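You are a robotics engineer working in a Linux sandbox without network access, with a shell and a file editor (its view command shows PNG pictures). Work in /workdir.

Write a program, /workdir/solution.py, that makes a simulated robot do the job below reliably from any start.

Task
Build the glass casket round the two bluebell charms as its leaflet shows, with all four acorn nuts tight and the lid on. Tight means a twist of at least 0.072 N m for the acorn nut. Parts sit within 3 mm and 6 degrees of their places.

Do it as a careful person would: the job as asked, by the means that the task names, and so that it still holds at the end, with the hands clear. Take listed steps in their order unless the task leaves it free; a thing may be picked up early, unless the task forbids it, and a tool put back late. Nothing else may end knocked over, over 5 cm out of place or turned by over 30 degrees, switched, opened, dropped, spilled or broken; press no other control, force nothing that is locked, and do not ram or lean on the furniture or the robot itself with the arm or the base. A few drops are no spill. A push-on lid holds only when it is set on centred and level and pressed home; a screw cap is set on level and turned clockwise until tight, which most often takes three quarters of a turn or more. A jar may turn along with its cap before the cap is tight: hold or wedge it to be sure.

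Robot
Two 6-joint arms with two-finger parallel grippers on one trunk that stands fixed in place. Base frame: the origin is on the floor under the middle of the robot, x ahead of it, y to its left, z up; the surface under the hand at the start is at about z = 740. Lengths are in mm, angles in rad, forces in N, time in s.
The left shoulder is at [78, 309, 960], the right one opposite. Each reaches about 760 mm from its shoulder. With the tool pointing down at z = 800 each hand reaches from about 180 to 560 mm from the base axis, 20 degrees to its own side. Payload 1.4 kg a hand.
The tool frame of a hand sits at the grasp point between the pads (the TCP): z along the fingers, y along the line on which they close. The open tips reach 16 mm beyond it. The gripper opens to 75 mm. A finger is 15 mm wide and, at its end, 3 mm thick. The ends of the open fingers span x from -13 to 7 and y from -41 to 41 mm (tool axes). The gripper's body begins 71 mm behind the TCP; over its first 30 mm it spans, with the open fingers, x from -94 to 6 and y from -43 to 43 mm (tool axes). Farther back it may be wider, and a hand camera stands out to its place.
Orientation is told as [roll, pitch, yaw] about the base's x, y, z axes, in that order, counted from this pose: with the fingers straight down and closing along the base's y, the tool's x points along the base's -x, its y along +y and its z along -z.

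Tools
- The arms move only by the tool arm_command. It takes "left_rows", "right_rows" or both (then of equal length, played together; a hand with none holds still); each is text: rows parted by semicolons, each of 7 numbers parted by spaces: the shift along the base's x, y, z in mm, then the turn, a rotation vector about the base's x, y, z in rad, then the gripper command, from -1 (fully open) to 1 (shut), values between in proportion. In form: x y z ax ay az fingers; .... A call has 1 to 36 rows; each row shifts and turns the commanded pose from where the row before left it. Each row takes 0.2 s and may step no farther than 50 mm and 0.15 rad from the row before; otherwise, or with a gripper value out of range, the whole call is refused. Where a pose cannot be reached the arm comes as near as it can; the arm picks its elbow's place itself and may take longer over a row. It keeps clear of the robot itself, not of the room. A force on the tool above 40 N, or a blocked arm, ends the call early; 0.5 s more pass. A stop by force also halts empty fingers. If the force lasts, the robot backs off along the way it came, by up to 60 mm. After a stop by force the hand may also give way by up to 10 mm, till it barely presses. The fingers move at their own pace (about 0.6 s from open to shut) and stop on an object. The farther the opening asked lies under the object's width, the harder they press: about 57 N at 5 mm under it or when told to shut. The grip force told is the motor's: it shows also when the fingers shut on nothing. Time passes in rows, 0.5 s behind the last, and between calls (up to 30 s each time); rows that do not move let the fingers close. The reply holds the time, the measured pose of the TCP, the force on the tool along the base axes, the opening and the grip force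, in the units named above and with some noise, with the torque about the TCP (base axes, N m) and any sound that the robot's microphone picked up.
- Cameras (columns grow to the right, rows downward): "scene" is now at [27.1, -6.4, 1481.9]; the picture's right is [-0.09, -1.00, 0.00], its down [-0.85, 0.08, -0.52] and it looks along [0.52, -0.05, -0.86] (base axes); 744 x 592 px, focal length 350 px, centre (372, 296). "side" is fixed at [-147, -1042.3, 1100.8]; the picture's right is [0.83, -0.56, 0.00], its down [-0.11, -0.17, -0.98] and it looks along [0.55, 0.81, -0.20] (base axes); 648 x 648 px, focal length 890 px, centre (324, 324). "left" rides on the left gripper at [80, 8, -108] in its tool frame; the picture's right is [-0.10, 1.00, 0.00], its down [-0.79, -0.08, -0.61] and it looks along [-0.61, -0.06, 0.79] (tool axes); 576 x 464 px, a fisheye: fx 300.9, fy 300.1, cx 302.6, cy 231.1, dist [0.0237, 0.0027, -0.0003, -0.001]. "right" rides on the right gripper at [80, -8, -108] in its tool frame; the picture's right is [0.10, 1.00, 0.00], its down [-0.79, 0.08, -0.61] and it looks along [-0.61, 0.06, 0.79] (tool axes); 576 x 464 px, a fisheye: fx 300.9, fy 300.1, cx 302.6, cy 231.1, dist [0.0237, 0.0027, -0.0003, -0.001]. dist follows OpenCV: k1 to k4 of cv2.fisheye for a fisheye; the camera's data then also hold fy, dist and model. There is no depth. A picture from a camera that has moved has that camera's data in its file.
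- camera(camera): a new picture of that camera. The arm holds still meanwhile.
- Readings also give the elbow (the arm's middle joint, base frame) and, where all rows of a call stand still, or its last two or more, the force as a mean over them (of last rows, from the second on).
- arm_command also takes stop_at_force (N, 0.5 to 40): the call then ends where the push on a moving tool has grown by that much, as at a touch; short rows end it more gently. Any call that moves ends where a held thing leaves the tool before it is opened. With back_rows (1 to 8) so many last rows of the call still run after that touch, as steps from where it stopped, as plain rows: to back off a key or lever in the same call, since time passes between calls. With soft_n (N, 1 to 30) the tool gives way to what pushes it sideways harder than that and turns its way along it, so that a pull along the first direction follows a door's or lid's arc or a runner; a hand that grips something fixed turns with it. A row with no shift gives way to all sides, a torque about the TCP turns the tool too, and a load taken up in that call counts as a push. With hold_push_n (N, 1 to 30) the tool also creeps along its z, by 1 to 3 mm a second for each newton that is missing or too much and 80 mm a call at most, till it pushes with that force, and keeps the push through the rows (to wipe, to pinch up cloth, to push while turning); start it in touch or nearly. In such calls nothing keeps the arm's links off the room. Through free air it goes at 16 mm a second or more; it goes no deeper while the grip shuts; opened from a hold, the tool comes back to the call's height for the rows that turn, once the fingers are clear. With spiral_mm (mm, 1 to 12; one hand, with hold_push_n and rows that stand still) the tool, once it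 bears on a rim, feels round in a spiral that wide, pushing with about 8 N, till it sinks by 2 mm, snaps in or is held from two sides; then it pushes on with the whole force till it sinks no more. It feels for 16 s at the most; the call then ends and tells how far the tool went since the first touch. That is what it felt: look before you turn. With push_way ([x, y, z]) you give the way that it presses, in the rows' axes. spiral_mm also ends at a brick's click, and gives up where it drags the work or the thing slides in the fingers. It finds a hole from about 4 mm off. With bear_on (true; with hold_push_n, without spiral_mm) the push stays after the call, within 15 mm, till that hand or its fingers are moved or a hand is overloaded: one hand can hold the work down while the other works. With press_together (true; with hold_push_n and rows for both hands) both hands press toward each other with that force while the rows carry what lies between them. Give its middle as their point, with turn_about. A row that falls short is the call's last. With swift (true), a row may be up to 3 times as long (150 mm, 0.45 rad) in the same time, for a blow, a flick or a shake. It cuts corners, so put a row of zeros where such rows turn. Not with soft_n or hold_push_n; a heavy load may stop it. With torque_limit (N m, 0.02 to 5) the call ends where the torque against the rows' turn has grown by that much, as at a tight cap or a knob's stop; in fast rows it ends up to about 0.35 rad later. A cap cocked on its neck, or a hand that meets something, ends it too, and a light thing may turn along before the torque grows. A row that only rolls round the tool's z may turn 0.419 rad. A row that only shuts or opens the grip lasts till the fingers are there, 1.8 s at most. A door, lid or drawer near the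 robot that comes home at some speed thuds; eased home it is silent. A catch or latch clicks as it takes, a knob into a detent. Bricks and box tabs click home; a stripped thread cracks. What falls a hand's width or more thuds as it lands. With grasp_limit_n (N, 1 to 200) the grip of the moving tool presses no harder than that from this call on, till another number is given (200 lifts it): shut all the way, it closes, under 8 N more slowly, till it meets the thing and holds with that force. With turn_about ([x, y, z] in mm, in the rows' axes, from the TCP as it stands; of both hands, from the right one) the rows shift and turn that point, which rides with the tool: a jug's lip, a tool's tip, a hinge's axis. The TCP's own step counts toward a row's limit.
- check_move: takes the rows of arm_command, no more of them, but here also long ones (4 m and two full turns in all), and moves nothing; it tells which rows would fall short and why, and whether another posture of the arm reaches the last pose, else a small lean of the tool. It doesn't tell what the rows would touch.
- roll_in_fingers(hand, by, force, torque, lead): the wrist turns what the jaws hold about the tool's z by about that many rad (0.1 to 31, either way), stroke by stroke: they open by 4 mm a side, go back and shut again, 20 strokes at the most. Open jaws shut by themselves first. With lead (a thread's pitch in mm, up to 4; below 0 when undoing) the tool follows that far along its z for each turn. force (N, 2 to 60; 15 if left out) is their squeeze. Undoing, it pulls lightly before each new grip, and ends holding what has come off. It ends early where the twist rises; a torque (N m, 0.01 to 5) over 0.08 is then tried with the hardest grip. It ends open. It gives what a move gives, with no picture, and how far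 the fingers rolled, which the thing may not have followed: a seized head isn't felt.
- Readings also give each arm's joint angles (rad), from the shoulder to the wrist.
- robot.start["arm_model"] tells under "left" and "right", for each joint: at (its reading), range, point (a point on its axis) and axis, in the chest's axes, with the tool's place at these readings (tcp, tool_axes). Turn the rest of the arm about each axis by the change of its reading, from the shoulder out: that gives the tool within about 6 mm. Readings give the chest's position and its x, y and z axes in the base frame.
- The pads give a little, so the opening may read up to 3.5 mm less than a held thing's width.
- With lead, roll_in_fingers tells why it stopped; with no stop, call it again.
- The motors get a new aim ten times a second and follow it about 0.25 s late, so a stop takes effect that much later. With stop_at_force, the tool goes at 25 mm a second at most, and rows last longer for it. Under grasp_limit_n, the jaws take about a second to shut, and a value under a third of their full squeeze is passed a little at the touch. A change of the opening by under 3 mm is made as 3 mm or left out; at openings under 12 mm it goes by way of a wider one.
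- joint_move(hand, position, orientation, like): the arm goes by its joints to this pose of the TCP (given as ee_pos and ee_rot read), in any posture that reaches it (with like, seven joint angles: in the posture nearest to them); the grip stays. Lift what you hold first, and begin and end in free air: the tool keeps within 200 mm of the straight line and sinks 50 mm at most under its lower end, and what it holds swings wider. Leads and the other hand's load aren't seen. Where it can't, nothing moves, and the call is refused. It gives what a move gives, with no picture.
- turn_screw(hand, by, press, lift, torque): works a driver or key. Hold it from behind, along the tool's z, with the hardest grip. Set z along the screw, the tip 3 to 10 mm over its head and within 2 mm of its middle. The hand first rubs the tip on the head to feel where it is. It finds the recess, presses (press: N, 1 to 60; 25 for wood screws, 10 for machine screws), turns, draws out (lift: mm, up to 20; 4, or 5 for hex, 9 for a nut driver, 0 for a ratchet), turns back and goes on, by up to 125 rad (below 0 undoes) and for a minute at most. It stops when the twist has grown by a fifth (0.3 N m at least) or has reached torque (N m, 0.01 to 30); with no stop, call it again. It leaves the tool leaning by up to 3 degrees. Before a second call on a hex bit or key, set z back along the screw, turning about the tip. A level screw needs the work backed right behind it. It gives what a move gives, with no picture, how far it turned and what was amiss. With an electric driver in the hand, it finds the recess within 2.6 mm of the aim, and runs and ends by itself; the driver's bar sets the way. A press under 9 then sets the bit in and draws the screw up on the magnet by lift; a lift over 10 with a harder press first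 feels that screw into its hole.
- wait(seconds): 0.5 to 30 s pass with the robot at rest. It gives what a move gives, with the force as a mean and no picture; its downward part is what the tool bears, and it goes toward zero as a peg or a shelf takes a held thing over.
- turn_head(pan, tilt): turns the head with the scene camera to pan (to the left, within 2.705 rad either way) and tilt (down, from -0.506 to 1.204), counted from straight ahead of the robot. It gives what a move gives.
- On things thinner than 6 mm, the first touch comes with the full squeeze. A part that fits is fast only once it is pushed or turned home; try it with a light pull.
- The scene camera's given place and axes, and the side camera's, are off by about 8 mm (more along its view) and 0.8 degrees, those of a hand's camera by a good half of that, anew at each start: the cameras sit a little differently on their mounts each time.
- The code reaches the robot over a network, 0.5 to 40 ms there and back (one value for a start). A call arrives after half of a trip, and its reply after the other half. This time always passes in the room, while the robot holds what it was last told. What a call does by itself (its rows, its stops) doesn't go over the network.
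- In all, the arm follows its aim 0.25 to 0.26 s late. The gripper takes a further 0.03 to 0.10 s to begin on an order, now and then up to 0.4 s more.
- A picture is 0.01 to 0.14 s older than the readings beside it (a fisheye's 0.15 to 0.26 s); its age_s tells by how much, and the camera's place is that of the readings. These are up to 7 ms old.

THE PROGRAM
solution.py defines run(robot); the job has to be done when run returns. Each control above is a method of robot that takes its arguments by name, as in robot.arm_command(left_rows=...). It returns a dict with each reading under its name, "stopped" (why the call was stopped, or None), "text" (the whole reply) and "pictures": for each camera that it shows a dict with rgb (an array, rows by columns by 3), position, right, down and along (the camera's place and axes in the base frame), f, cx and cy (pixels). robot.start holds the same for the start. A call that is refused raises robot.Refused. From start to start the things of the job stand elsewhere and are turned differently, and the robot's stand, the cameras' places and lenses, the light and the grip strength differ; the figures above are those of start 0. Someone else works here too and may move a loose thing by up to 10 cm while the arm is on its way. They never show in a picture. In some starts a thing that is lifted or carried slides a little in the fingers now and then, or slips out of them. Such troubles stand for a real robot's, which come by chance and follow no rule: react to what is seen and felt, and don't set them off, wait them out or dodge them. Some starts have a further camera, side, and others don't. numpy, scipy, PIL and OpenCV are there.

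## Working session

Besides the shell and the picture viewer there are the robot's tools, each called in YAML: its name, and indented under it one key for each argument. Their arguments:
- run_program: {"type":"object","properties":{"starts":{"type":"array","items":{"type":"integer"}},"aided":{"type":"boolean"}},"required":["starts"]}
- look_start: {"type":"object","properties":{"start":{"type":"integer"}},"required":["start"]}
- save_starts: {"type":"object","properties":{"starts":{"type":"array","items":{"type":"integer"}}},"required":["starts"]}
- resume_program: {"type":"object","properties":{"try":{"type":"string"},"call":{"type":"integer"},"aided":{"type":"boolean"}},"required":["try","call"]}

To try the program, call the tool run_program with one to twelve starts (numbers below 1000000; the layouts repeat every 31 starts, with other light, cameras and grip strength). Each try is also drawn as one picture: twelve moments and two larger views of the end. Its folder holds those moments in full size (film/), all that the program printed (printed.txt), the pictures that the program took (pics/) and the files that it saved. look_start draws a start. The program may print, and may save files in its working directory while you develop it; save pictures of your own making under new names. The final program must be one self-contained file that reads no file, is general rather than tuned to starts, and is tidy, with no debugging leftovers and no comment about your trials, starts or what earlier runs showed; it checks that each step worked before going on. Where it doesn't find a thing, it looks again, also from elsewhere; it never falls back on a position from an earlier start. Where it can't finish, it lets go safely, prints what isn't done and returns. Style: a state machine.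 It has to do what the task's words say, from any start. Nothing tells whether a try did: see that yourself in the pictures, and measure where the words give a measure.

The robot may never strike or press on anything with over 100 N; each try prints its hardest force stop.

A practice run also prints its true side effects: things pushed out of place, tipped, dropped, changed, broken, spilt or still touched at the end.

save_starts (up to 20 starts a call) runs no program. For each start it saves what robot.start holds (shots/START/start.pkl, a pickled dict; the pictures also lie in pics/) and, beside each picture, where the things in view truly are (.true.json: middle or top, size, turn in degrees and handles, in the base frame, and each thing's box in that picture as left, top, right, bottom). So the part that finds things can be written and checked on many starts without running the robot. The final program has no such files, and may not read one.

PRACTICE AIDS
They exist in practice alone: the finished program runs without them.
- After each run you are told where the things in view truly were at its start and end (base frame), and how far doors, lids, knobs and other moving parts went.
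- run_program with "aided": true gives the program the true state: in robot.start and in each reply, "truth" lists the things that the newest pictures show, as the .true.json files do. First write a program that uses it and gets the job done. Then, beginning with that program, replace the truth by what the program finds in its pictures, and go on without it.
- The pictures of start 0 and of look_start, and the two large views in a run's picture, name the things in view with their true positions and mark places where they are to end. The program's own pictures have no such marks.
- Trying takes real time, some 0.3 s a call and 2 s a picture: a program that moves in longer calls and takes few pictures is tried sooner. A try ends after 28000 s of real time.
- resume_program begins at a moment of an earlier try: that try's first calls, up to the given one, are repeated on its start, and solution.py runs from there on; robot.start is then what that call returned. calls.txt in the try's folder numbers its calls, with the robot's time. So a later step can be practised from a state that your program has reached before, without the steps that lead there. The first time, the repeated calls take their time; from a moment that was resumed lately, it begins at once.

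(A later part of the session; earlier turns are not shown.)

```bash
cd /workdir; cat src/a_geometry.py src/b_vision.py src/c_shapes.py src/d_arm.py
```

```text
"""Builds the glass casket: cushion, charms, panes, rim, acorn nuts, lid.

Lengths are in mm, angles in rad. A pose is a 4 x 4 matrix in the base frame.
"""
import copy
import itertools

import cv2
import numpy as np
from scipy.spatial import cKDTree

TABLE = 740.0
DEG = np.pi / 180
DOWN = np.diag([-1.0, 1.0, -1.0])
UP = np.array([0.0, 0.0, 1.0])
norm = np.linalg.norm


class Trouble(Exception):
    """A step did not work out; the state machine decides what to try next."""


# ---------------------------------------------------------------- poses

def rot(v):
    return cv2.Rodrigues(np.array(v, float))[0]


def log(R):
    return cv2.Rodrigues(np.array(R, float))[0].ravel()


def rx(a):
    c, s = np.cos(a), np.sin(a)
    return np.array([[1, 0, 0], [0, c, -s], [0, s, c]])


def ry(a):
    c, s = np.cos(a), np.sin(a)
    return np.array([[c, 0, s], [0, 1, 0], [-s, 0, c]])


def rz(a):
    c, s = np.cos(a), np.sin(a)
    return np.array([[c, -s, 0], [s, c, 0], [0, 0, 1]])


def pose(R=None, p=(0, 0, 0)):
    T = np.eye(4)
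    T[:3, 3] = p
    if R is not None:
        T[:3, :3] = R
    return T


def inv(T):
    return pose(T[:3, :3].T, -T[:3, :3].T @ T[:3, 3])


def apply(T, P):
    return np.asarray(P, float) @ T[:3, :3].T + T[:3, 3]


def shift(x=0.0, y=0.0, z=0.0):
    return pose(None, (x, y, z))


def flat(x, y, z, yaw):
    return pose(rz(yaw), (x, y, z))


def twist(v):
    return pose(rot(v[3:]), v[:3])


def between(A, B):
    """Shift and turn, along the base's axes, that bring pose A to pose B."""
    return np.r_[B[:3, 3] - A[:3, 3], log(B[:3, :3] @ A[:3, :3].T)]


def moved(T, step):
    return pose(rot(step[3:]) @ T[:3, :3], T[:3, 3] + step[:3])


def heading(T):
    return np.arctan2(T[1, 0] - T[0, 1], T[0, 0] + T[1, 1])


def slant(T):
    return np.arccos(np.clip(T[2, 2], -1, 1))


def wrap(a, period=2 * np.pi):
    return (a + period / 2) % period - period / 2


def unit(v):
    return np.asarray(v, float) / (norm(v) + 1e-12)


def levelled(T):
    return flat(*T[:3, 3], heading(T))


def rigid_match(before, after):
    """The shift and turn on the table that best brings points to their new places."""
    a, b = ((points - points.mean(0)) @ (1, 1j, 0) for points in (before, after))
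    turn = np.angle((b * a.conj()).sum())
    return flat(*(after.mean(0) - rz(turn) @ before.mean(0))[:2], 0, turn)


def hand_pose(p, yaw, tilt=0.0, lean=0.0):
    """Tool pose; tilt swings the fingers away from the camera, lean to the side."""
    return pose(rz(yaw) @ ry(-tilt) @ rx(lean) @ DOWN, p)


# ---------------------------------------------------------------- arm kinematics

JOINT_LOW = np.array([-2.583, -1.535, 0.035, -1.535, 0.035, -2.059])
JOINT_HIGH = np.array([3.019, 2.059, 3.054, 1.535, 3.106, 2.059])
UPPER_ARM, FOREARM, WRIST = 264.0, np.array([245.0, 0, 60]), 74.0
WRIST_TO_TCP = np.array([-44.0, 0, -166.3])
LINK_MASS = np.array([0, 1.3, 1.0, 0.45, 0.35, 0.6])


def shoulder(side):
    return np.array([60.0, 300.0 * side, 960.0])


def chain(side, q):
    """The tool pose, and a point on and the direction of each joint's axis."""
    points, axes = np.zeros((6, 3)), np.zeros((6, 3))
    R, points[0], axes[0] = rz(-side * q[0]), shoulder(side), -side * UP
    points[1], axes[1:4] = points[0] + 20 * R[:, 0], R[:, 1]
    R = R @ ry(q[1])
    points[2] = points[1] + UPPER_ARM * R[:, 2]
    R = R @ ry(q[2] - np.pi / 2)
    points[3] = points[2] + R @ FOREARM
    R = R @ ry(q[3] - np.pi / 2)
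    points[4:], axes[4] = points[3] - WRIST * R[:, 2], side * R[:, 0]
    R = R @ rx(side * (q[4] - np.pi / 2)) @ rz(side * q[5])
    axes[5] = side * R[:, 2]
    return pose(R @ DOWN, points[5] + R @ WRIST_TO_TCP), points, axes


def forward(side, q):
    return chain(side, q)[0]


def inverse(side, T):
    """Joint angles for a tool pose, and the reach that the arm has to spare there."""
    w = apply(T, WRIST_TO_TCP) - shoulder(side)
    azimuth = np.arctan2(w[1], w[0])
    M = rz(-azimuth) @ T[:3, :3] @ DOWN
    pitch, roll = np.arctan2(M[0, 2], M[2, 2]), np.arcsin(np.clip(-M[1, 2], -1, 1))
    N = (ry(pitch) @ rx(roll)).T @ M
    x, z = np.hypot(w[0], w[1]) - 20 + WRIST * np.sin(pitch), w[2] + WRIST * np.cos(pitch)
    a, b, d = UPPER_ARM, norm(FOREARM), np.hypot(x, z)
    bend = np.arccos(np.clip((d * d - a * a - b * b) / (2 * a * b), -1, 1))
    lift = np.arctan2(x, z) - np.arctan2(b * np.sin(bend), a + b * np.cos(bend))
    elbow = bend + np.arctan2(FOREARM[2], FOREARM[0])
    return np.array([-side * azimuth, lift, elbow, pitch - lift - elbow + np.pi,
                     side * roll + np.pi / 2, side * np.arctan2(N[1, 0], N[0, 0])]), a + b - d


def gravity_torques(side, q):
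    T, points, axes = chain(side, q)
    centres = (points + np.vstack([points[1:], apply(T, (-35, 0, -90))])) / 2
    centres[5] = apply(T, (-35, 0, -90))
    mass = np.cumsum(LINK_MASS[::-1])[::-1, None]
    moment = np.cumsum((centres * LINK_MASS[:, None])[::-1], 0)[::-1] - mass * points
    return 9.8e-3 * (moment[:, 0] * axes[:, 1] - moment[:, 1] * axes[:, 0])


# ---------------------------------------------------------------- pictures

class View:
    """A picture with its lens and the camera's pose."""

    def __init__(self, picture):
        self.picture, self.rgb = picture, picture["rgb"]
        self.focal = np.array([picture["f"], picture.get("fy", picture["f"])])
        self.centre = np.array([picture["cx"], picture["cy"]])
        self.dist = picture.get("dist")
        axes = np.array([picture["right"], picture["down"], picture["along"]], float).T
        self.pose = pose(rot(log(axes)), picture["position"])
        self.size = np.array(self.rgb.shape[1::-1])
        self.image = cv2.GaussianBlur(self.rgb.astype(np.float32), (0, 0), 0.6)
        self.hidden, self.maps = np.zeros(self.rgb.shape[:2], np.uint8), None
        if self.dist is not None:
            self.hidden[norm(np.indices(self.size).T - self.centre, axis=2) > 1.06 * self.focal[0]] = 1

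    def _stretch(self, angle):
        t, k = np.minimum(angle * angle, 2.5), self.dist
        return 1 + t * (k[0] + t * (k[1] + t * (k[2] + t * k[3])))

    def project(self, P):
        """Pixels of points that are given in the camera's frame."""
        if self.dist is None:
            scale = 1 / np.maximum(P[..., 2], 1e-3)
        else:
            r = np.maximum(np.hypot(P[..., 0], P[..., 1]), 1e-9)
            angle = np.arctan2(r, P[..., 2])
            scale = angle * self._stretch(angle) / r
        return self.centre + self.focal * P[..., :2] * scale[..., None]

    def pixel(self, P):
        return self.project(apply(inv(self.pose), P))

    def ray(self, uv):
        xy = (np.asarray(uv, float) - self.centre) / self.focal
        r = np.maximum(norm(xy, axis=-1, keepdims=True), 1e-9)
        angle = np.arctan(r) if self.dist is None else r
        if self.dist is not None:
            for _ in range(8):
                angle = r / self._stretch(angle)
        return np.concatenate([xy / r * np.sin(angle), np.cos(angle)], -1)

    def on_level(self, uv, z):
        d = self.ray(uv) @ self.pose[:3, :3].T
        return self.pose[:3, 3] + d * (z - self.pose[2, 3]) / d[..., 2:]

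    def sample(self, uv, image=None):
        image = self.image if image is None else image
        grid = uv.reshape(-1, uv.shape[-2], 2).astype(np.float32)
        out = cv2.remap(image, grid, None, cv2.INTER_LINEAR, borderMode=cv2.BORDER_REPLICATE)
        return out.reshape(uv.shape[:-1] + image.shape[2:])

    def shows(self, uv):
        inside = ((uv > 3) & (uv < self.size - 4)).all(-1)
        at = np.clip(np.round(uv), 0, self.size - 1).astype(int)
        return inside & (self.hidden[at[..., 1], at[..., 0]] == 0)

    def hide(self, P, margin=3):
        """Marks the outline of a convex body (corners in the camera's frame) as not to be used."""
        corners = P[cv2.convexHull(self.project(P).astype(np.float32), returnPoints=False).ravel()]
        steps = np.linspace(0, 1, 6)[:-1, None]
        edge = corners[:, None] * (1 - steps) + np.roll(corners, -1, 0)[:, None] * steps
        outline = np.round(self.project(edge.reshape(-1, 3))).astype(np.int32)
        cv2.fillPoly(self.hidden, [outline], 1)
        cv2.polylines(self.hidden, [outline], True, 1, 2 * margin + 1)

    def brass(self):
        """The same view, showing only how yellow each pixel is."""
        return self.showing(200 * (self.image[..., 1] - self.image[..., 2]) / (self.image.sum(2) + 6))

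    def showing(self, grey):
        view = copy.copy(self)
        view.image, view.maps = np.repeat(grey[..., None], 3, 2), None
        return view

    def lit(self, place, radius=35.0):
        """The same view, brightened so that the surroundings of that place are of middling brightness."""
        a = np.arange(60) * 2.4
        uv = self.pixel(place + radius * np.sqrt(a / a[-1])[:, None] * np.c_[np.cos(a), np.sin(a), 0 * a])
        uv, view = uv[self.shows(uv)], copy.copy(self)
        if len(uv):
            gain = np.clip(130 / (np.median(self.sample(uv[None]).mean(2)) + 1), 1, 4)
            view.image, view.maps = self.image * np.float32(gain), None
        return view

    def without(self, *bodies, margin=3):
        """The same view with the outlines of convex bodies (corners in the base frame) left out."""
        view = copy.copy(self)
        view.hidden, view.maps = self.hidden.copy(), None
        for body in bodies:
            view.hide(apply(inv(self.pose), body), margin)
        return view


# ---------------------------------------------------------------- edge models

def box_corners(low, high):
    return np.array(list(itertools.product(*zip(low, high))), float)


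class Shape:
    """The edges of a thing as sample points, with boxes that may hide them."""

    def __init__(self):
        self.points, self.tangents = np.zeros((0, 3)), np.zeros((0, 3))
        self.rods, self.boxes = [], []

    def _add(self, points, tangents):
        self.points = np.vstack([self.points, points])
        self.tangents = np.vstack([self.tangents, tangents])

    def line(self, a, b, count, trim=1.0):
        a, b = np.array(a, float), np.array(b, float)
        length, along = norm(b - a), unit(b - a)
        at = np.linspace(trim, length - trim, count) if count > 1 else np.array([length / 2])
        self._add(a + at[:, None] * along, np.tile(along, (count, 1)))

    def loop(self, corners, z, counts, trim=1.0):
        for i, a in enumerate(corners):
            self.line([*a, z], [*corners[(i + 1) % len(corners)], z], counts[i % len(counts)], trim)

    def rectangle(self, x, y, z, counts):
        self.loop([(-x, -y), (x, -y), (x, y), (-x, y)], z, counts, 3)

    def circle(self, centre, radius, count, half_arc=np.pi):
        a = (2 * np.arange(count) + 1 - count) * half_arc / count
        self._add(np.array(centre) + radius * np.c_[np.cos(a), np.sin(a), 0 * a],
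                  np.c_[-np.sin(a), np.cos(a), 0 * a])

    def rod(self, a, b, radius, count):
        self.rods.append((np.array(a, float), np.array(b, float), radius, count))

    def box(self, a, b):
        self.boxes.append((np.minimum(a, b), np.maximum(a, b)))

    def join(self, other, T, edges=True):
        """Takes in another shape that sits square to this one, at pose T."""
        for corners in other.boxes:
            self.box(*apply(T, corners))
        if edges:
            self._add(apply(T, other.points), other.tangents @ T[:3, :3].T)
            self.rods += [(*apply(T, (a, b)), radius, count) for a, b, radius, count in other.rods]
        return self

    def edges(self, eye):
        """Points and tangents of the edges that an eye at that place sees."""
        points, tangents = [self.points], [self.tangents]
        for a, b, radius, count in self.rods:
            along = unit(b - a)
            toward = eye - a - along * ((eye - a) @ along)
            sine = radius / norm(toward)
            aside = np.cross(along, unit(toward)) * np.sqrt(max(1 - sine * sine, 0))
            for s in (1, -1):
                points.append(np.linspace(a, b, count) + radius * (s * aside + unit(toward) * sine))
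                tangents.append(np.tile(along, (count, 1)))
        points, tangents = np.vstack(points), np.vstack(tangents)
        if not self.boxes:
            return points, tangents
        low, high = np.array(self.boxes).transpose(1, 0, 2)
        d = (eye - points)[:, None] + 1e-7
        a, b = (low + 0.12 - points[:, None]) / d, (high - 0.12 - points[:, None]) / d
        enter, leave = np.minimum(a, b).max(2), np.maximum(a, b).min(2)
        seen = ~((leave > np.maximum(enter, 0)) & (enter < 1)).any(1)
        return points[seen], tangents[seen]


def turned(profile):
    a = np.arange(40) * np.pi / 20
    return np.vstack([np.c_[r * np.cos(a), r * np.sin(a), z + 0 * a] for z, r in profile])


class Convex(Shape):
    """A convex body, given by points on its skin: its outline counts as an edge, too."""

    def __init__(self, skin):
        super().__init__()
        self.skin = skin

    def edges(self, eye):
        ahead = unit(self.skin.mean(0) - eye)
        across = unit(np.cross(ahead, np.eye(3)[abs(ahead).argmin()]))
        rays = self.skin - eye
        seen = np.c_[rays @ across, rays @ np.cross(ahead, across)] / (rays @ ahead)[:, None] * 1000
        hull = cv2.convexHull(seen.astype(np.float32), returnPoints=False).ravel()
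        hull = np.r_[hull, hull[0]]
        run = np.r_[0, np.cumsum(norm(np.diff(seen[hull], axis=0), axis=1))]
        at = (np.arange(48) + np.array([[0], [-0.4], [0.4]])) * run[-1] / 48 % run[-1]
        outline, before, after = np.stack([np.interp(at, run, c) for c in self.skin[hull].T], -1)
        tangents = after - before - np.outer((after - before) @ ahead, ahead)
        points, inner = super().edges(eye)
        return np.vstack([outline, points]), np.vstack([tangents / norm(tangents, axis=1)[:, None], inner])


def edge_pixels(view, shape, T):
    """Usable edge points of a shape at pose T, with their pixels, tangents and normals."""
    points, tangents = shape.edges(apply(inv(T), view.pose[:3, 3]))
    seen = inv(view.pose) @ T
    uv = view.project(apply(seen, points))
    along = view.project(apply(seen, points + 0.2 * tangents)) - uv
    length = norm(along, axis=1)
    keep = view.shows(uv) & (length * norm(seen[:3, 3]) > 12)
    along = along[keep] / length[keep, None]
    return points[keep], uv[keep], along, np.c_[-along[:, 1], along[:, 0]]


def nearest_edges(view, uv, along, normal, span, sigma):
    """Offset along the normal, and weight, of the likeliest colour step near each pixel."""
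    offsets = np.arange(-span - 1.5, span + 1.51, 0.5)
    grid = uv[:, None] + offsets[None, :, None] * normal[:, None]
    profile = sum(view.sample(grid + s * along[:, None]) for s in (-1, 0, 1)) / 3
    step = norm(profile[:, 2:] - profile[:, :-2], axis=2)
    mid, offsets = step[:, 1:-1], offsets[2:-2]
    peak = (mid >= step[:, :-2]) & (mid > step[:, 2:])
    merit = peak * mid / (mid + 15) * np.exp(-0.5 * (offsets / sigma) ** 2)
< truncated lines 391-617 >
... (-28, 1, -11.6)])
    root = np.vstack([FINGER_OUTER[1:], tip[-2:], FINGER_INNER[3], (6.8, 3, -72), (-94, 3, -66), (6.8, 26, -72)])
    fingers = [(piece + (0, gap / 2, 0)) * (1, s, 1) for s in (1, -1) for piece in (tip, root)]
    return fingers + [box_corners((-60, -43, -110), (8, 43, -63))]


def gripper_points():
    """Points on one finger (shut, at y > 0) and on the rest of the hand, for keeping clear of things."""
    finger = []
    for z in (16, 13, 10, 6, 2, -3, -8, -14, -20, -27, -34, -42, -50, -58, -66):
        rear = np.interp(-z, (-16, -2, 34, 50, 62), (-4.5, -17, -50, -72, -94))
        thick = np.interp(-z, (-16, 12, 30, 50, 64), (2.8, 7.7, 15.4, 23.6, 26))
        xs = np.linspace(rear, 6.8, int((6.8 - rear) / 6) + 2)
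        finger += [(x, y, z) for x in xs for y in (0.2, thick)]
        finger += [(x, y, z) for x in (rear, 6.8) for y in np.arange(5, thick - 2, 6)]
    body = list(itertools.product(np.linspace(-94, 7, 9), np.linspace(-43, 43, 8), (-71,)))
    body += itertools.product((-94, -44, 7), (-43, 0, 43), (-86, -101))
    body += [(-44 + 33 * np.cos(a), 33 * np.sin(a), z) for a in np.arange(8) * np.pi / 4 for z in (-130, -170, -210)]
    camera = box_corners((-14, -14, -24), (14, 14, 2)) @ CAMERA_AXES.T + (80, 0, -108)
    camera = np.vstack([camera + (0, y, 0) for y in (-8, 8)])
    return np.array(finger), np.vstack([body, camera])


FINGER_POINTS, BODY_POINTS = gripper_points()
BULK_POINTS = np.vstack([BODY_POINTS, FINGER_POINTS[FINGER_POINTS[:, 2] < -30]])


WRIST_POINTS = np.array(list(itertools.product((60, 100), (-30, 30), (-30, 45))) + list(itertools.product((-40, 40), (-40, 40), (45, 110))))


def placed(side, T, points):
    """Points of the hand at pose T, and those of the wrist's motors behind it."""
    wrist = apply(T, WRIST_TO_TCP)
    across = unit(np.cross(UP, wrist - shoulder(side)))
    outward = unit(np.cross(T[:3, 2], across))
    return np.vstack([apply(T, points), wrist + WRIST_POINTS @ (outward, across, np.cross(outward, across))])


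def hand_points(gap):
    finger = FINGER_POINTS + (0, gap / 2, 0)
    return np.vstack([finger, finger * (1, -1, 1), BODY_POINTS])


# ---------------------------------------------------------------- one arm

# Joint zeros, give under gravity, play (shoulder turn, two wrist joints), and the tool's seat.
ERROR_SPREAD = np.r_[np.r_[[2.5] * 6, 0.15, 0.15, 0.6, 0.6, 0.1, 0.1, 0.1] * DEG, [0.8] * 3, [0.25 * DEG] * 3]
ERROR_GUESS = np.r_[np.r_[[0] * 6, 0.08, 0.08, 0.1, 0.1, -0.15, 0, 0] * DEG, [0] * 6]
PLAY = 0.15 * DEG


def error_basis(side, q, slack):
    """Matrix that turns the error parameters into link angles minus motor angles."""
    torque = gravity_torques(side, q)
    basis = np.c_[np.eye(6), np.diag(torque - (0, 10, 4.8, 0, 0, 0))[:, 1:5], np.zeros((6, 3))]
    basis[0, 10] = slack
    basis[3, 11], basis[4, 12] = np.tanh(torque[3:5] / 0.04)
    return basis


class Arm:
    """Moves a hand to true poses. `aim` is the commanded pose in the motors' own reckoning."""

    def __init__(self, rig, name):
        self.rig, self.name, self.side = rig, name, 1 if name == "left" else -1
        self.errors = ERROR_GUESS.copy()
        self.mount = nominal_mount(self.side)
        self.q, self.slack, self.grip = None, 0.0, -1.0
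        self.note(rig.robot.start)
        self.aim, self.aim_known = self.reading, False

    def note(self, reply):
        roll, pitch, yaw = reply[self.name + "_ee_rot"]
        self.reading = pose(rz(yaw) @ ry(pitch) @ rx(roll) @ DOWN, reply[self.name + "_ee_pos"])
        q = inverse(self.side, self.reading)[0]
        if self.q is not None:
            self.slack = np.clip(self.slack + (q[0] - self.q[0]) / PLAY, -1, 1)
        self.q, self.gap = q, reply[self.name + "_finger_gap"]
        self.force = np.array(reply[self.name + "_force"])

    def links(self, q, slack=0.0):
        return q + error_basis(self.side, q, slack) @ self.errors[:-6]

    def true(self, q, slack=0.0):
        return forward(self.side, self.links(q, slack)) @ twist(self.errors[-6:])

    @property
    def pose(self):
        return self.true(self.q, self.slack)

    def motors(self, T):
        links = inverse(self.side, T @ inv(twist(self.errors[-6:])))[0]
        q = links - self.errors[:6]
        return q + links - self.links(q)

    def spare(self, T):
        """Reach to spare at a pose, in mm; it is negative, too, near the end of a joint's range."""
        links, reach = inverse(self.side, T)
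        q = links - self.errors[:6]
        room = min((q - JOINT_LOW).min(), (JOINT_HIGH - q).min()) - 0.06
        extension = norm(FOREARM) * np.cos(q[2] - np.arctan2(FOREARM[2], FOREARM[0]))
        motor_reach = UPPER_ARM + norm(FOREARM) - np.sqrt(UPPER_ARM ** 2 + FOREARM @ FOREARM + 2 * UPPER_ARM * extension)
        return min(reach, motor_reach, 1000 * room)

    def azimuth(self, p):
        d = np.asarray(p)[:2] - shoulder(self.side)[:2]
        return np.arctan2(d[1], d[0])

    def distance(self, p):
        return norm(np.asarray(p)[:2] - shoulder(self.side)[:2])

    def rows(self, aims, hold):
        rows = []
        for aim in aims:
            rows.append(" ".join("%.5f" % v for v in (*between(self.aim, aim), self.grip)))
            self.aim = aim
        return rows + ["0 0 0 0 0 0 %.5f" % self.grip] * hold

    def send(self, aims, hold=2, **options):
        """Plays a row for each aim. Returns why the robot stopped early, or None."""
        rows = self.rows(aims, hold)
        for i in range(0, len(rows), 36):
            reply = self.rig.call("arm_command", **{self.name + "_rows": ";".join(rows[i:i + 36])}, **options)
            if reply["stopped"]:
                break
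        if reply["stopped"] or set(options) & {"hold_push_n", "soft_n"}:
            self.lose_aim()
            self.aim = shift(z=-options.get("hold_push_n", -4) - 4) @ self.aim
        return reply["stopped"]

    def lose_aim(self):
        self.aim, self.aim_known = self.reading, False

    def regain_aim(self):
        """In free air, sets the commanded pose to a known one."""
        if self.aim_known:
            return
        R = self.reading[:3, :3] @ DOWN
        angles = [np.arctan2(R[2, 1], R[2, 2]), -np.arcsin(R[2, 0]), np.arctan2(R[1, 0], R[0, 0])]
        aim = self.reading
        try:
            self.rig.call("joint_move", hand=self.name, position=aim[:3, 3].tolist(),
                          orientation=[float(a) for a in angles], like=np.insert(self.q, 2, 0).tolist())
            self.aim, self.aim_known = aim, True
        except self.rig.robot.Refused:
            self.lose_aim()

    def swing(self, goals, pace=36.0, hold=2):
        """Goes through the poses by the joints."""
        aims, q0 = [], inverse(self.side, self.aim)[0]
        for goal in goals:
            q1 = self.motors(goal)
            way = [forward(self.side, q0 + (q1 - q0) * u) for u in np.linspace(0, 1, 7)]
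            steps = np.array([between(a, b) for a, b in zip(way, way[1:])]) * 6
            length = max(norm(steps[:, :3], axis=1).max(), norm(steps[:, 3:], axis=1).max() * 290)
            aims += [forward(self.side, q0 + (q1 - q0) * u) for u in eased(length, pace)]
            q0 = q1
        stopped = self.send(aims, hold)
        lag = between(self.aim, self.reading)
        if norm(lag[:3]) > 11 or norm(lag[3:]) > 2.5 * DEG:
            self.lose_aim()
        return stopped

    def glide(self, goal, pace=12.0, hold=2, start=None, **options):
        """Moves the aim along a straight line by as much as lies between `start` (the hand) and the goal."""
        start = self.pose if start is None else start
        step = between(start, goal)
        first, aims = forward(self.side, self.motors(start)), []
        for u in eased(max(norm(step[:3]), norm(step[3:]) * 200), pace):
            there = forward(self.side, self.motors(moved(start, step * u)))
            aims.append(pose(there[:3, :3] @ first[:3, :3].T @ self.aim[:3, :3],
                             self.aim[:3, 3] + there[:3, 3] - first[:3, 3]))
        return self.send(aims, hold, **options)

    def nudge(self, move, **options):
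        return self.glide(shift(*move) @ self.pose, **options)

    def rise(self, height, pace=10.0):
        """Lifts the hand straight up, as far as the arm reaches."""
        goal = self.within_reach(shift(z=height) @ self.pose)
        for _ in range(3):
            if goal[2, 3] - self.pose[2, 3] < 3:
                break
            self.glide(shift(z=max(self.reading[2, 3] - self.aim[2, 3], -5) + 5) @ goal, pace, hold=1)

    def settle(self, goal, within=(1.0, 1.0, 2.0), turn=0.6 * DEG, tries=6, axes=np.eye(3)):
        """Corrects the hand's place until it is within the bounds along the given axes."""
        for _ in range(tries):
            now = self.pose
            miss = (goal[:3, 3] - now[:3, 3]) @ axes
            if (abs(miss) < within).all() and norm(log(goal[:3, :3] @ now[:3, :3].T)) < turn:
                return True
            miss *= abs(miss) > 0.5 * np.array(within)
            if self.glide(pose(goal[:3, :3], now[:3, 3] + axes @ miss), hold=1):
                break
        return False

    def open_to(self, gap):
        self.grip = float(np.clip(1 - gap / 37.5, -1, 1))
        self.send([], hold=2)

    def shut(self, force):
        if self.aim_known and self.reading[2, 3] > self.aim[2, 3] + 1:
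            self.send([shift(z=self.reading[2, 3] - self.aim[2, 3]) @ self.aim], hold=0)
        self.grip = 1.0
        self.send([], hold=2, grasp_limit_n=force)
        return self.gap

    def look(self):
        view = View(self.rig.robot.camera(camera=self.name)["pictures"][self.name])
        view.arm, view.q, view.slack, view.gap = self, self.q, self.slack, self.gap
        view.pose = self.pose @ self.mount
        if self.held is not None:
            self.held.put(self.pose @ self.hold)
        for solid in gripper_solids(self.gap):
            view.hide(apply(inv(self.mount), solid))
        if self.gap > 70:
            self.open_view = copy.copy(view)
        return view

    def find_mount(self, views):
        """Finds the camera's true seat from the open fingers in its pictures."""
        shape, nominal = open_gripper_shape(self.side), nominal_mount(self.side)
        spread, bare = (6, 6, 6, 0.01, 0.01, 0.01), [View(view.picture) for view in views]
        for view in bare:
            view.pose = nominal
        guesses = [shift(*nominal[:3, 2] * z) for z in range(-15, 16, 3)]
        seat = best(refine([view], shape, guess, spread, prior=np.eye(4))
                    for view in bare[:3] for guess in slide(view, shape, guesses, 20)[:3])
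        seat = refine(bare, shape, seat.pose, spread, 3, np.eye(4))
        self.mount = inv(seat.pose) @ nominal
        return seat.score


def eased(length, pace):
    """Fractions of a way, in steps no longer than `pace`, with a gentle start and end."""
    count = int(np.ceil(length / pace + 1e-9))
    if count < 3:
        return np.arange(1, count + 1) / count
    steps = np.r_[0.4, np.ones(count), 0.6, 0.25]
    return np.cumsum(steps) / steps.sum()


# ---------------------------------------------------------------- both arms and their calibration

class Rig:
    """The robot. Sightings of parts that rest on the table tell how far its arms are from their readings."""

    def __init__(self, robot):
        self.robot, self.scene = robot, Scene()
        self.arms = [Hand(self, "left"), Hand(self, "right")]
        self.left, self.right = self.arms
        self.anchors, self.levels, self.sightings = [], [], []
        self.covariance = np.diag(np.tile(ERROR_SPREAD, 2) ** 2)

    def call(self, control, **arguments):
        self.reply = getattr(self.robot, control)(**arguments)
        for arm in self.arms:
            arm.note(self.reply)
        return self.reply

    def other(self, arm):
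        return self.arms[arm is self.left]

    def _misfit(self, arm, q, slack, seen, anchor):
        """Where a part was seen relative to its anchor, and how that changes with the parameters."""
        n = len(ERROR_SPREAD)
        basis = error_basis(arm.side, q, slack)
        end, points, axes = chain(arm.side, q + basis @ arm.errors[:-6])
        tool = end @ twist(arm.errors[-6:])
        T, W = tool @ arm.mount @ seen, flat(*self.anchors[anchor])
        p, R = T[:3, 3], tool[:3, :3]
        J, i, k = np.zeros((6, 2 * n + 4 * len(self.anchors))), n * self.arms.index(arm), 2 * n + 4 * anchor
        J[:, i:i + n - 6] = np.c_[np.cross(axes, p - points), axes].T @ basis
        J[:3, i + n - 6:i + n - 3] = J[3:, i + n - 3:i + n] = R
        J[:3, i + n - 3:i + n] = np.cross(R.T, p - tool[:3, 3]).T
        J[0, k] = J[1, k + 1] = J[2, k + 2] = J[5, k + 3] = -1
        return between(W, T), J

    def learn(self, view, fit, level, anchor=None):
        """Takes in a sighting of a part lying at that level. Returns its anchor: a new one if it has moved."""
        noise = np.linalg.inv(fit.information + np.diag([0.1] * 3 + [1e3] * 3))
        noise = 3 * noise + np.diag([0.45] * 3 + [0.07 * DEG] * 3) ** 2
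        sighting = (view.arm, view.q, view.slack, inv(view.pose) @ fit.pose)
        if anchor is not None:
            miss, J = self._misfit(*sighting, anchor)
            if miss @ np.linalg.solve(J @ self.covariance @ J.T + noise, miss) > 90:
                anchor = None
        if anchor is None:
            anchor = len(self.anchors)
            self.anchors.append(np.array([*fit.pose[:2, 3], level, heading(fit.pose)]))
            self.levels.append(level)
        self.sightings.append((*sighting, anchor, np.linalg.inv(noise)))
        self._solve()
        view.pose = view.arm.true(view.q, view.slack) @ view.arm.mount
        fit.pose = view.pose @ sighting[3]
        return anchor

    def _solve(self):
        n = len(ERROR_SPREAD)
        prior = np.r_[np.tile(ERROR_SPREAD, 2), np.tile([300, 300, 0.5, 3], len(self.anchors))] ** -2.0
        for _ in range(12):
            H, g = np.diag(prior), np.zeros(len(prior))
            g[:2 * n] = prior[:2 * n] * np.concatenate([arm.errors - ERROR_GUESS for arm in self.arms])
            g[2 * n + 2::4] = prior[2 * n + 2::4] * (np.array(self.anchors)[:, 2] - self.levels)
            for *sighting, weight in self.sightings:
                miss, J = self._misfit(*sighting)
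                used = np.flatnonzero(J.any(0))
                JW = J[:, used].T @ weight / np.sqrt(1 + miss @ weight @ miss / 12)
                H[np.ix_(used, used)] += JW @ J[:, used]
                g[used] += JW @ miss
            self.covariance = np.linalg.inv(H)
            step = -self.covariance @ g
            for arm, change in zip(self.arms, step[:2 * n].reshape(2, n)):
                arm.errors += change
            for anchor, change in zip(self.anchors, step[2 * n:].reshape(-1, 4)):
                anchor += change
            if -step @ g < 0.3:
                break
```

```bash
cd /workdir; sed -n '213,305p' src/b_vision.py; cat src/c_shapes.py
```

```text
    grid = uv[:, None] + offsets[None, :, None] * normal[:, None]
    profile = sum(view.sample(grid + s * along[:, None]) for s in (-1, 0, 1)) / 3
    step = norm(profile[:, 2:] - profile[:, :-2], axis=2)
    mid, offsets = step[:, 1:-1], offsets[2:-2]
    peak = (mid >= step[:, :-2]) & (mid > step[:, 2:])
    merit = peak * mid / (mid + 15) * np.exp(-0.5 * (offsets / sigma) ** 2)
    i, j = np.arange(len(uv)), merit.argmax(1)
    a, b, c = step[i, j], step[i, j + 1], step[i, j + 2]
    found = (merit[i, j] > 0) & (b > 4)
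    return found * (offsets[j] + 0.25 * (a - c) / np.minimum(a - 2 * b + c, -1e-6)), found * b / (b + 15)


class Fit:
    """A shape's pose, how well it fits, on how many points, and how sure it is."""

    def __init__(self, T, score=0.0, count=0, information=None):
        self.pose, self.score, self.count, self.information = T, score, count, information


def best(fits):
    return max(fits, key=lambda fit: fit.score, default=Fit(None))


FREE = (20, 20, 20, 0.15, 0.15, 0.15)


def refine(views, shape, T, spread=FREE, span=8, prior=None, axes=np.eye(3)):
    """Moves a shape from T until its edges lie on those of the pictures, held to `prior` within `spread`."""
    prior, axes = T if prior is None else prior, np.kron(np.eye(2), axes)
    stiffness = axes @ np.diag(1 / np.square(spread)) @ axes.T
    steps = np.diag([0.01] * 3 + [1e-4] * 3)
    for reach, sigma in ((8, 6), (6, 4), (4, 3), (3, 2), (2, 1.5), (2, 1), (2, 1)):
        if reach > span:
            continue
        matches = []
        for view in views:
            points, uv, along, normal = edge_pixels(view, shape, T)
            if len(points) >= 12:
                offset, strength = nearest_edges(view, uv, along, normal, reach, sigma)
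                matches.append((view, points, uv + offset[:, None] * normal, normal, strength, offset))
        if not matches:
            return Fit(T)
        strength, offset = (np.concatenate([match[i] for match in matches]) for i in (4, 5))
        for _ in range(2):
            trials = [T] + [moved(T, step) for step in steps]
            miss = np.hstack([((view.pixel(np.array([apply(A, points) for A in trials])) - target) * normal).sum(2)
                              for view, points, target, normal, _, _ in matches])
            J = (miss[1:] - miss[0]).T / steps.diagonal()
            weight = strength / (1 + (miss[0] / (0.4 * sigma)) ** 2) / (0.5 * sigma) ** 2
            information = J.T @ (J * weight[:, None])
            pull = J.T @ (weight * miss[0]) + stiffness @ between(prior, T)
            T = moved(T, -np.linalg.solve(information + stiffness, pull))
    return Fit(T, (strength * np.exp(-0.5 * (offset / 0.6) ** 2)).mean(), len(offset), information)


def edge_maps(view):
    """Edge strength of the picture for eight directions of the normal."""
    if view.maps is None:
        gx, gy = (cv2.Sobel(view.image, cv2.CV_32F, *d, scale=1 / 8) for d in ((1, 0), (0, 1)))
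        xx, xy, yy = (gx * gx).sum(2), (gx * gy).sum(2), (gy * gy).sum(2)
        across = [np.sqrt(abs(xx * np.cos(a) ** 2 + xy * np.sin(2 * a) + yy * np.sin(a) ** 2))
                  for a in np.arange(8) * np.pi / 8]
        clean = [np.maximum(across[i] - across[i - 4], 0) * (view.hidden == 0) for i in range(8)]
        view.maps = [cv2.GaussianBlur((c / (c + 8)).astype(np.float32), (0, 0), 1.2) for c in clean]
    return view.maps


def slide(view, shape, guesses, span, level=False):
    """Slides each guessed pose over the picture, or on its level, to where it fits best; best ones first."""
    maps, found = [np.pad(m, span) for m in edge_maps(view)], []
    for T in guesses:
        points, uv, _, normal = edge_pixels(view, shape, T)
        if len(uv) < 12:
            continue
        bins = np.round(np.arctan2(normal[:, 1], normal[:, 0]) * 8 / np.pi).astype(int) % 8
        total = sum(maps[b][y:y + 2 * span + 1, x:x + 2 * span + 1]
                    for (x, y), b in zip(np.round(uv).astype(int), bins))
        move = np.array(np.unravel_index(total.argmax(), total.shape))[::-1] - span
        middle = uv.mean(0)
        if level:
            height = apply(T, points)[:, 2].mean()
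            change = shift(*(view.on_level(middle + move, height) - view.on_level(middle, height)))
        else:
            change = view.pose @ pose(rot(np.cross(view.ray(middle), view.ray(middle + move)))) @ inv(view.pose)
        found.append((total.max() / (len(uv) + 20), change @ T))
    return [T for _, T in sorted(found, key=lambda f: -f[0])]


def search(view, shape, T, span, turns=(-0.08, -0.04, 0, 0.04, 0.08), scales=(0.95, 1, 1.05), **options):
    """Fits a shape that lies within `span` pixels of pose T."""
    sight = T[:3, 3] - view.pose[:3, 3]
    guesses = [moved(T, np.r_[sight * (scale - 1), 0, 0, turn]) for turn in turns for scale in scales]
    return best(refine([view], shape, guess, **options) for guess in slide(view, shape, guesses, span)[:3])


# ---------------------------------------------------------------- the parts (origin: middle of the underside)

CORNERS = np.array([(1, 1), (-1, 1), (-1, -1), (1, -1)])
STUDS = CORNERS * (57.0, 37.0)
FLOOR, POST_TOP, STUD_TOP = 11.6, 58.0, 67.0
BOARD, RIM_THICK, RIM_REST = 8.0, 4.0, 17.0
PANE_HEIGHT, PANE_PITCH = 45.5, 48.0
RECESS, RECESS_FLOOR, BAIL = 26.2, 10.0, np.array([30.3, 0, 4.5])
LEAFLET_LEAN = 0.6
NUT_PROFILE = ((0, 5.6), (0.6, 6.2), (7.8, 6.2), (10.2, 5.3), (12.5, 4.5), (14.8, 3.05), (17.1, 0.3))


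def base_shape():
    shape = Shape()
    shape.box((-64.75, -44.8, 7.8), (64.75, 44.8, FLOOR))
    for z in (7.8, FLOOR):
        shape.rectangle(64.75, 44.8, z, (20, 14))
    o, s, d = 6, 1.9, 2.6
    section = np.array([(o, o), (-o, o), (-o, s), (-d, s), (-d, -s), (-o, -s),
                        (-o, -o), (-s, -o), (-s, -d), (s, -d), (s, -o), (o, -o)])
    for sign, stud in zip(CORNERS, STUDS):
        outline = stud + section * sign
        shape.loop(outline, POST_TOP, (5, 2, 1, 1, 1, 2, 2, 1, 1, 1, 2, 5), 1.2)
        for i in (0, 1, 2, 5, 6, 7, 10, 11):
            shape.line([*outline[i], FLOOR], [*outline[i], POST_TOP], 9, 3)
        for a, b in (((-d, -d), (o, o)), ((-o, s), (o, o)), ((s, -o), (o, o)), ((-o, -o), (-s, -s))):
            shape.box([*(stud + sign * a), FLOOR], [*(stud + sign * b), POST_TOP])
        shape.rod([*stud, POST_TOP + 2], [*stud, STUD_TOP - 2], 2, 4)
        shape.box([*(stud - 1.3), POST_TOP], [*(stud + 1.3), STUD_TOP])
    for sign in (1, -1):
        shape.rod((-35, sign * 30.8, 12.7), (35, sign * 30.8, 12.7), 0.85, 14)
        shape.rod((sign * 50.7, -17, 12.7), (sign * 50.7, 17, 12.7), 0.85, 8)
    return shape


def rim_shape():
    shape = Shape()
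    for z in (0.5, RIM_THICK):
        shape.rectangle(63.85, 43.9, z, (20, 14))
        shape.rectangle(51.1, 31.05, z, (16, 10))
    for sign in (1, -1):
        shape.box((-63.85, sign * 31.05, 0.5), (63.85, sign * 43.9, RIM_THICK))
        shape.box((sign * 51.1, -43.9, 0.5), (sign * 63.85, 43.9, RIM_THICK))
    for stud in STUDS:
        shape.circle([*stud, RIM_THICK], 2.4, 8)
    return shape


def lid_shape():
    shape, x, y, c = Shape(), 56, 36, 11
    outline = [(c - x, -y), (x - c, -y), (x, c - y), (x, y - c), (x - c, y), (c - x, y), (-x, y - c), (-x, c - y)]
    shape.loop(outline, 10, (18, 3, 10, 3), 1.5)
    shape.rectangle(46, 26, 10, (16, 10))
    shape.box((-4.5, -4.5, 14), (4.5, 4.5, 26))
    shape.rod((0, 0, 20), (0, 0, 24.5), 7, 5)
    return shape


def cushion_shape():
    shape = Shape()
    shape.rectangle(49, 29, 12, (18, 10))
    shape.rectangle(48.4, 28.4, 0.3, (18, 10))
    shape.box((-49, -29, 7), (49, 29, 12))
    shape.box((-48.4, -28.4, 0.3), (48.4, 28.4, 8))
    for sign in (1, -1):
        shape.circle((sign * RECESS, 0, 12), 18.4, 24)
    return shape


def disc_shape():
    shape = Convex(turned(((0, 16.4), (0.6, 17), (7.35, 17), (7.75, 16.6))))
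    shape.circle((0, 0, 7.75), 14.7, 24)
    return shape


def add_bail(shape):
    """A charm's bail points along x."""
    shape.circle((BAIL[0], 0, BAIL[2]), 4.9, 12, 2.3)
    shape.rod((19, 0, BAIL[2]), (25, 0, BAIL[2]), 2, 4)
    shape.box((-12, -12, 0), (16.5, 12, 8))
    return shape


def add_pane(shape, half, y=0.0, z=0.0, covered=0.0):
    top, frame = z + PANE_HEIGHT, 3.3
    for s in (1, -1):
        face = y + 1.5 * s
        shape.line((-half, face, top), (half, face, top), 12, 3)
        shape.line((-half, face, top - frame), (half, face, top - frame), 12, 4)
        for end in (half, -half, half - frame, frame - half):
            shape.line((end, face, z + covered), (end, face, top), 7, 4)
        shape.box((s * half, y - 1.5, z), (s * (half - frame), y + 1.5, top))
    shape.box((-half, y - 1.5, top - frame), (half, y + 1.5, top))


def rack_shape(halves=(34, 54, 34, 54)):
    shape = Shape()
    shape.rectangle(64.7, 94.6, BOARD, (16, 22))
    for k, half in enumerate(halves):
        y = (k - 1.5) * PANE_PITCH
        if half:
            add_pane(shape, half, y, BOARD, 2)
        for s in (1, -1):
            for side, z in ((2.27, 19.6), (7.9, 19.6), (7.9, BOARD)):
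                shape.line((-28.5, y + s * side, z), (28.5, y + s * side, z), 8, 2)
            shape.box((-28.5, y + s * 2.27, BOARD), (28.5, y + s * 7.9, 19.6))
    return shape


# ---------------------------------------------------------------- the gripper (tool frame)

FINGER_INNER = np.array([(5.78, 0.19, 15.71), (-4.23, 0.2, 15.88), (-16.82, 0.22, 2.19), (-49.52, 2.44, -33.7)])
FINGER_OUTER = np.array([(6.71, 2.53, 16.95), (6.77, 7.67, -11.6), (6.85, 15.44, -30.44),
                         (6.67, 23.58, -49.58), (3.13, 26.12, -64.26)])
CAMERA_AXES = np.array([[-0.0975, -0.7874, -0.6087], [0.9952, -0.0771, -0.0596], [0, -0.6116, 0.7912]])


def nominal_mount(side):
    mirror = np.diag([1, side, 1]) @ CAMERA_AXES @ np.diag([side, 1, 1])
    return pose(rot(log(mirror)), (80, 8 * side, -108))


def open_gripper_shape(side):
    shape = Shape()
    for s in (1, -1):
        inner, outer = ((edge + (0, 37.5, 0)) * (1, s * side, 1) for edge in (FINGER_INNER, FINGER_OUTER))
        for i, count in enumerate((4, 10) if s > 0 else (4, 10, 8)):
            shape.line(inner[i], inner[i + 1], count, 2)
        for i, count in enumerate((12, 8, 8, 4) if s > 0 else (12, 8, 8)):
            shape.line(outer[i], outer[i + 1], count, 2)
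    shape.line((7.35, 10 * side, -63.8), (7.35, 26 * side, -63.8), 8, 0)
    shape.line((-0.22, -16 * side, -70.31), (-0.22, 0, -70.31), 8, 0)
    return shape


def gripper_solids(gap):
    """Convex pieces that cover the gripper as its own camera sees it."""
    tip = np.vstack([FINGER_INNER[:3], FINGER_OUTER[:2], (6.8, 0.5, -11.6), (-28, 1, -11.6)])
    root = np.vstack([FINGER_OUTER[1:], tip[-2:], FINGER_INNER[3], (6.8, 3, -72), (-94, 3, -66), (6.8, 26, -72)])
    fingers = [(piece + (0, gap / 2, 0)) * (1, s, 1) for s in (1, -1) for piece in (tip, root)]
    return fingers + [box_corners((-60, -43, -110), (8, 43, -63))]


def gripper_points():
    """Points on one finger (shut, at y > 0) and on the rest of the hand, for keeping clear of things."""
    finger = []
    for z in (16, 13, 10, 6, 2, -3, -8, -14, -20, -27, -34, -42, -50, -58, -66):
        rear = np.interp(-z, (-16, -2, 34, 50, 62), (-4.5, -17, -50, -72, -94))
        thick = np.interp(-z, (-16, 12, 30, 50, 64), (2.8, 7.7, 15.4, 23.6, 26))
        xs = np.linspace(rear, 6.8, int((6.8 - rear) / 6) + 2)
        finger += [(x, y, z) for x in xs for y in (0.2, thick)]
        finger += [(x, y, z) for x in (rear, 6.8) for y in np.arange(5, thick - 2, 6)]
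    body = list(itertools.product(np.linspace(-94, 7, 9), np.linspace(-43, 43, 8), (-71,)))
    body += itertools.product((-94, -44, 7), (-43, 0, 43), (-86, -101))
    body += [(-44 + 33 * np.cos(a), 33 * np.sin(a), z) for a in np.arange(8) * np.pi / 4 for z in (-130, -170, -210)]
    camera = box_corners((-14, -14, -24), (14, 14, 2)) @ CAMERA_AXES.T + (80, 0, -108)
    camera = np.vstack([camera + (0, y, 0) for y in (-8, 8)])
    return np.array(finger), np.vstack([body, camera])


FINGER_POINTS, BODY_POINTS = gripper_points()
BULK_POINTS = np.vstack([BODY_POINTS, FINGER_POINTS[FINGER_POINTS[:, 2] < -30]])


WRIST_POINTS = np.array(list(itertools.product((60, 100), (-30, 30), (-30, 45))) + list(itertools.product((-40, 40), (-40, 40), (45, 110))))


def placed(side, T, points):
    """Points of the hand at pose T, and those of the wrist's motors behind it."""
    wrist = apply(T, WRIST_TO_TCP)
    across = unit(np.cross(UP, wrist - shoulder(side)))
    outward = unit(np.cross(T[:3, 2], across))
    return np.vstack([apply(T, points), wrist + WRIST_POINTS @ (outward, across, np.cross(outward, across))])


def hand_points(gap):
    finger = FINGER_POINTS + (0, gap / 2, 0)
    return np.vstack([finger, finger * (1, -1, 1), BODY_POINTS])
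```

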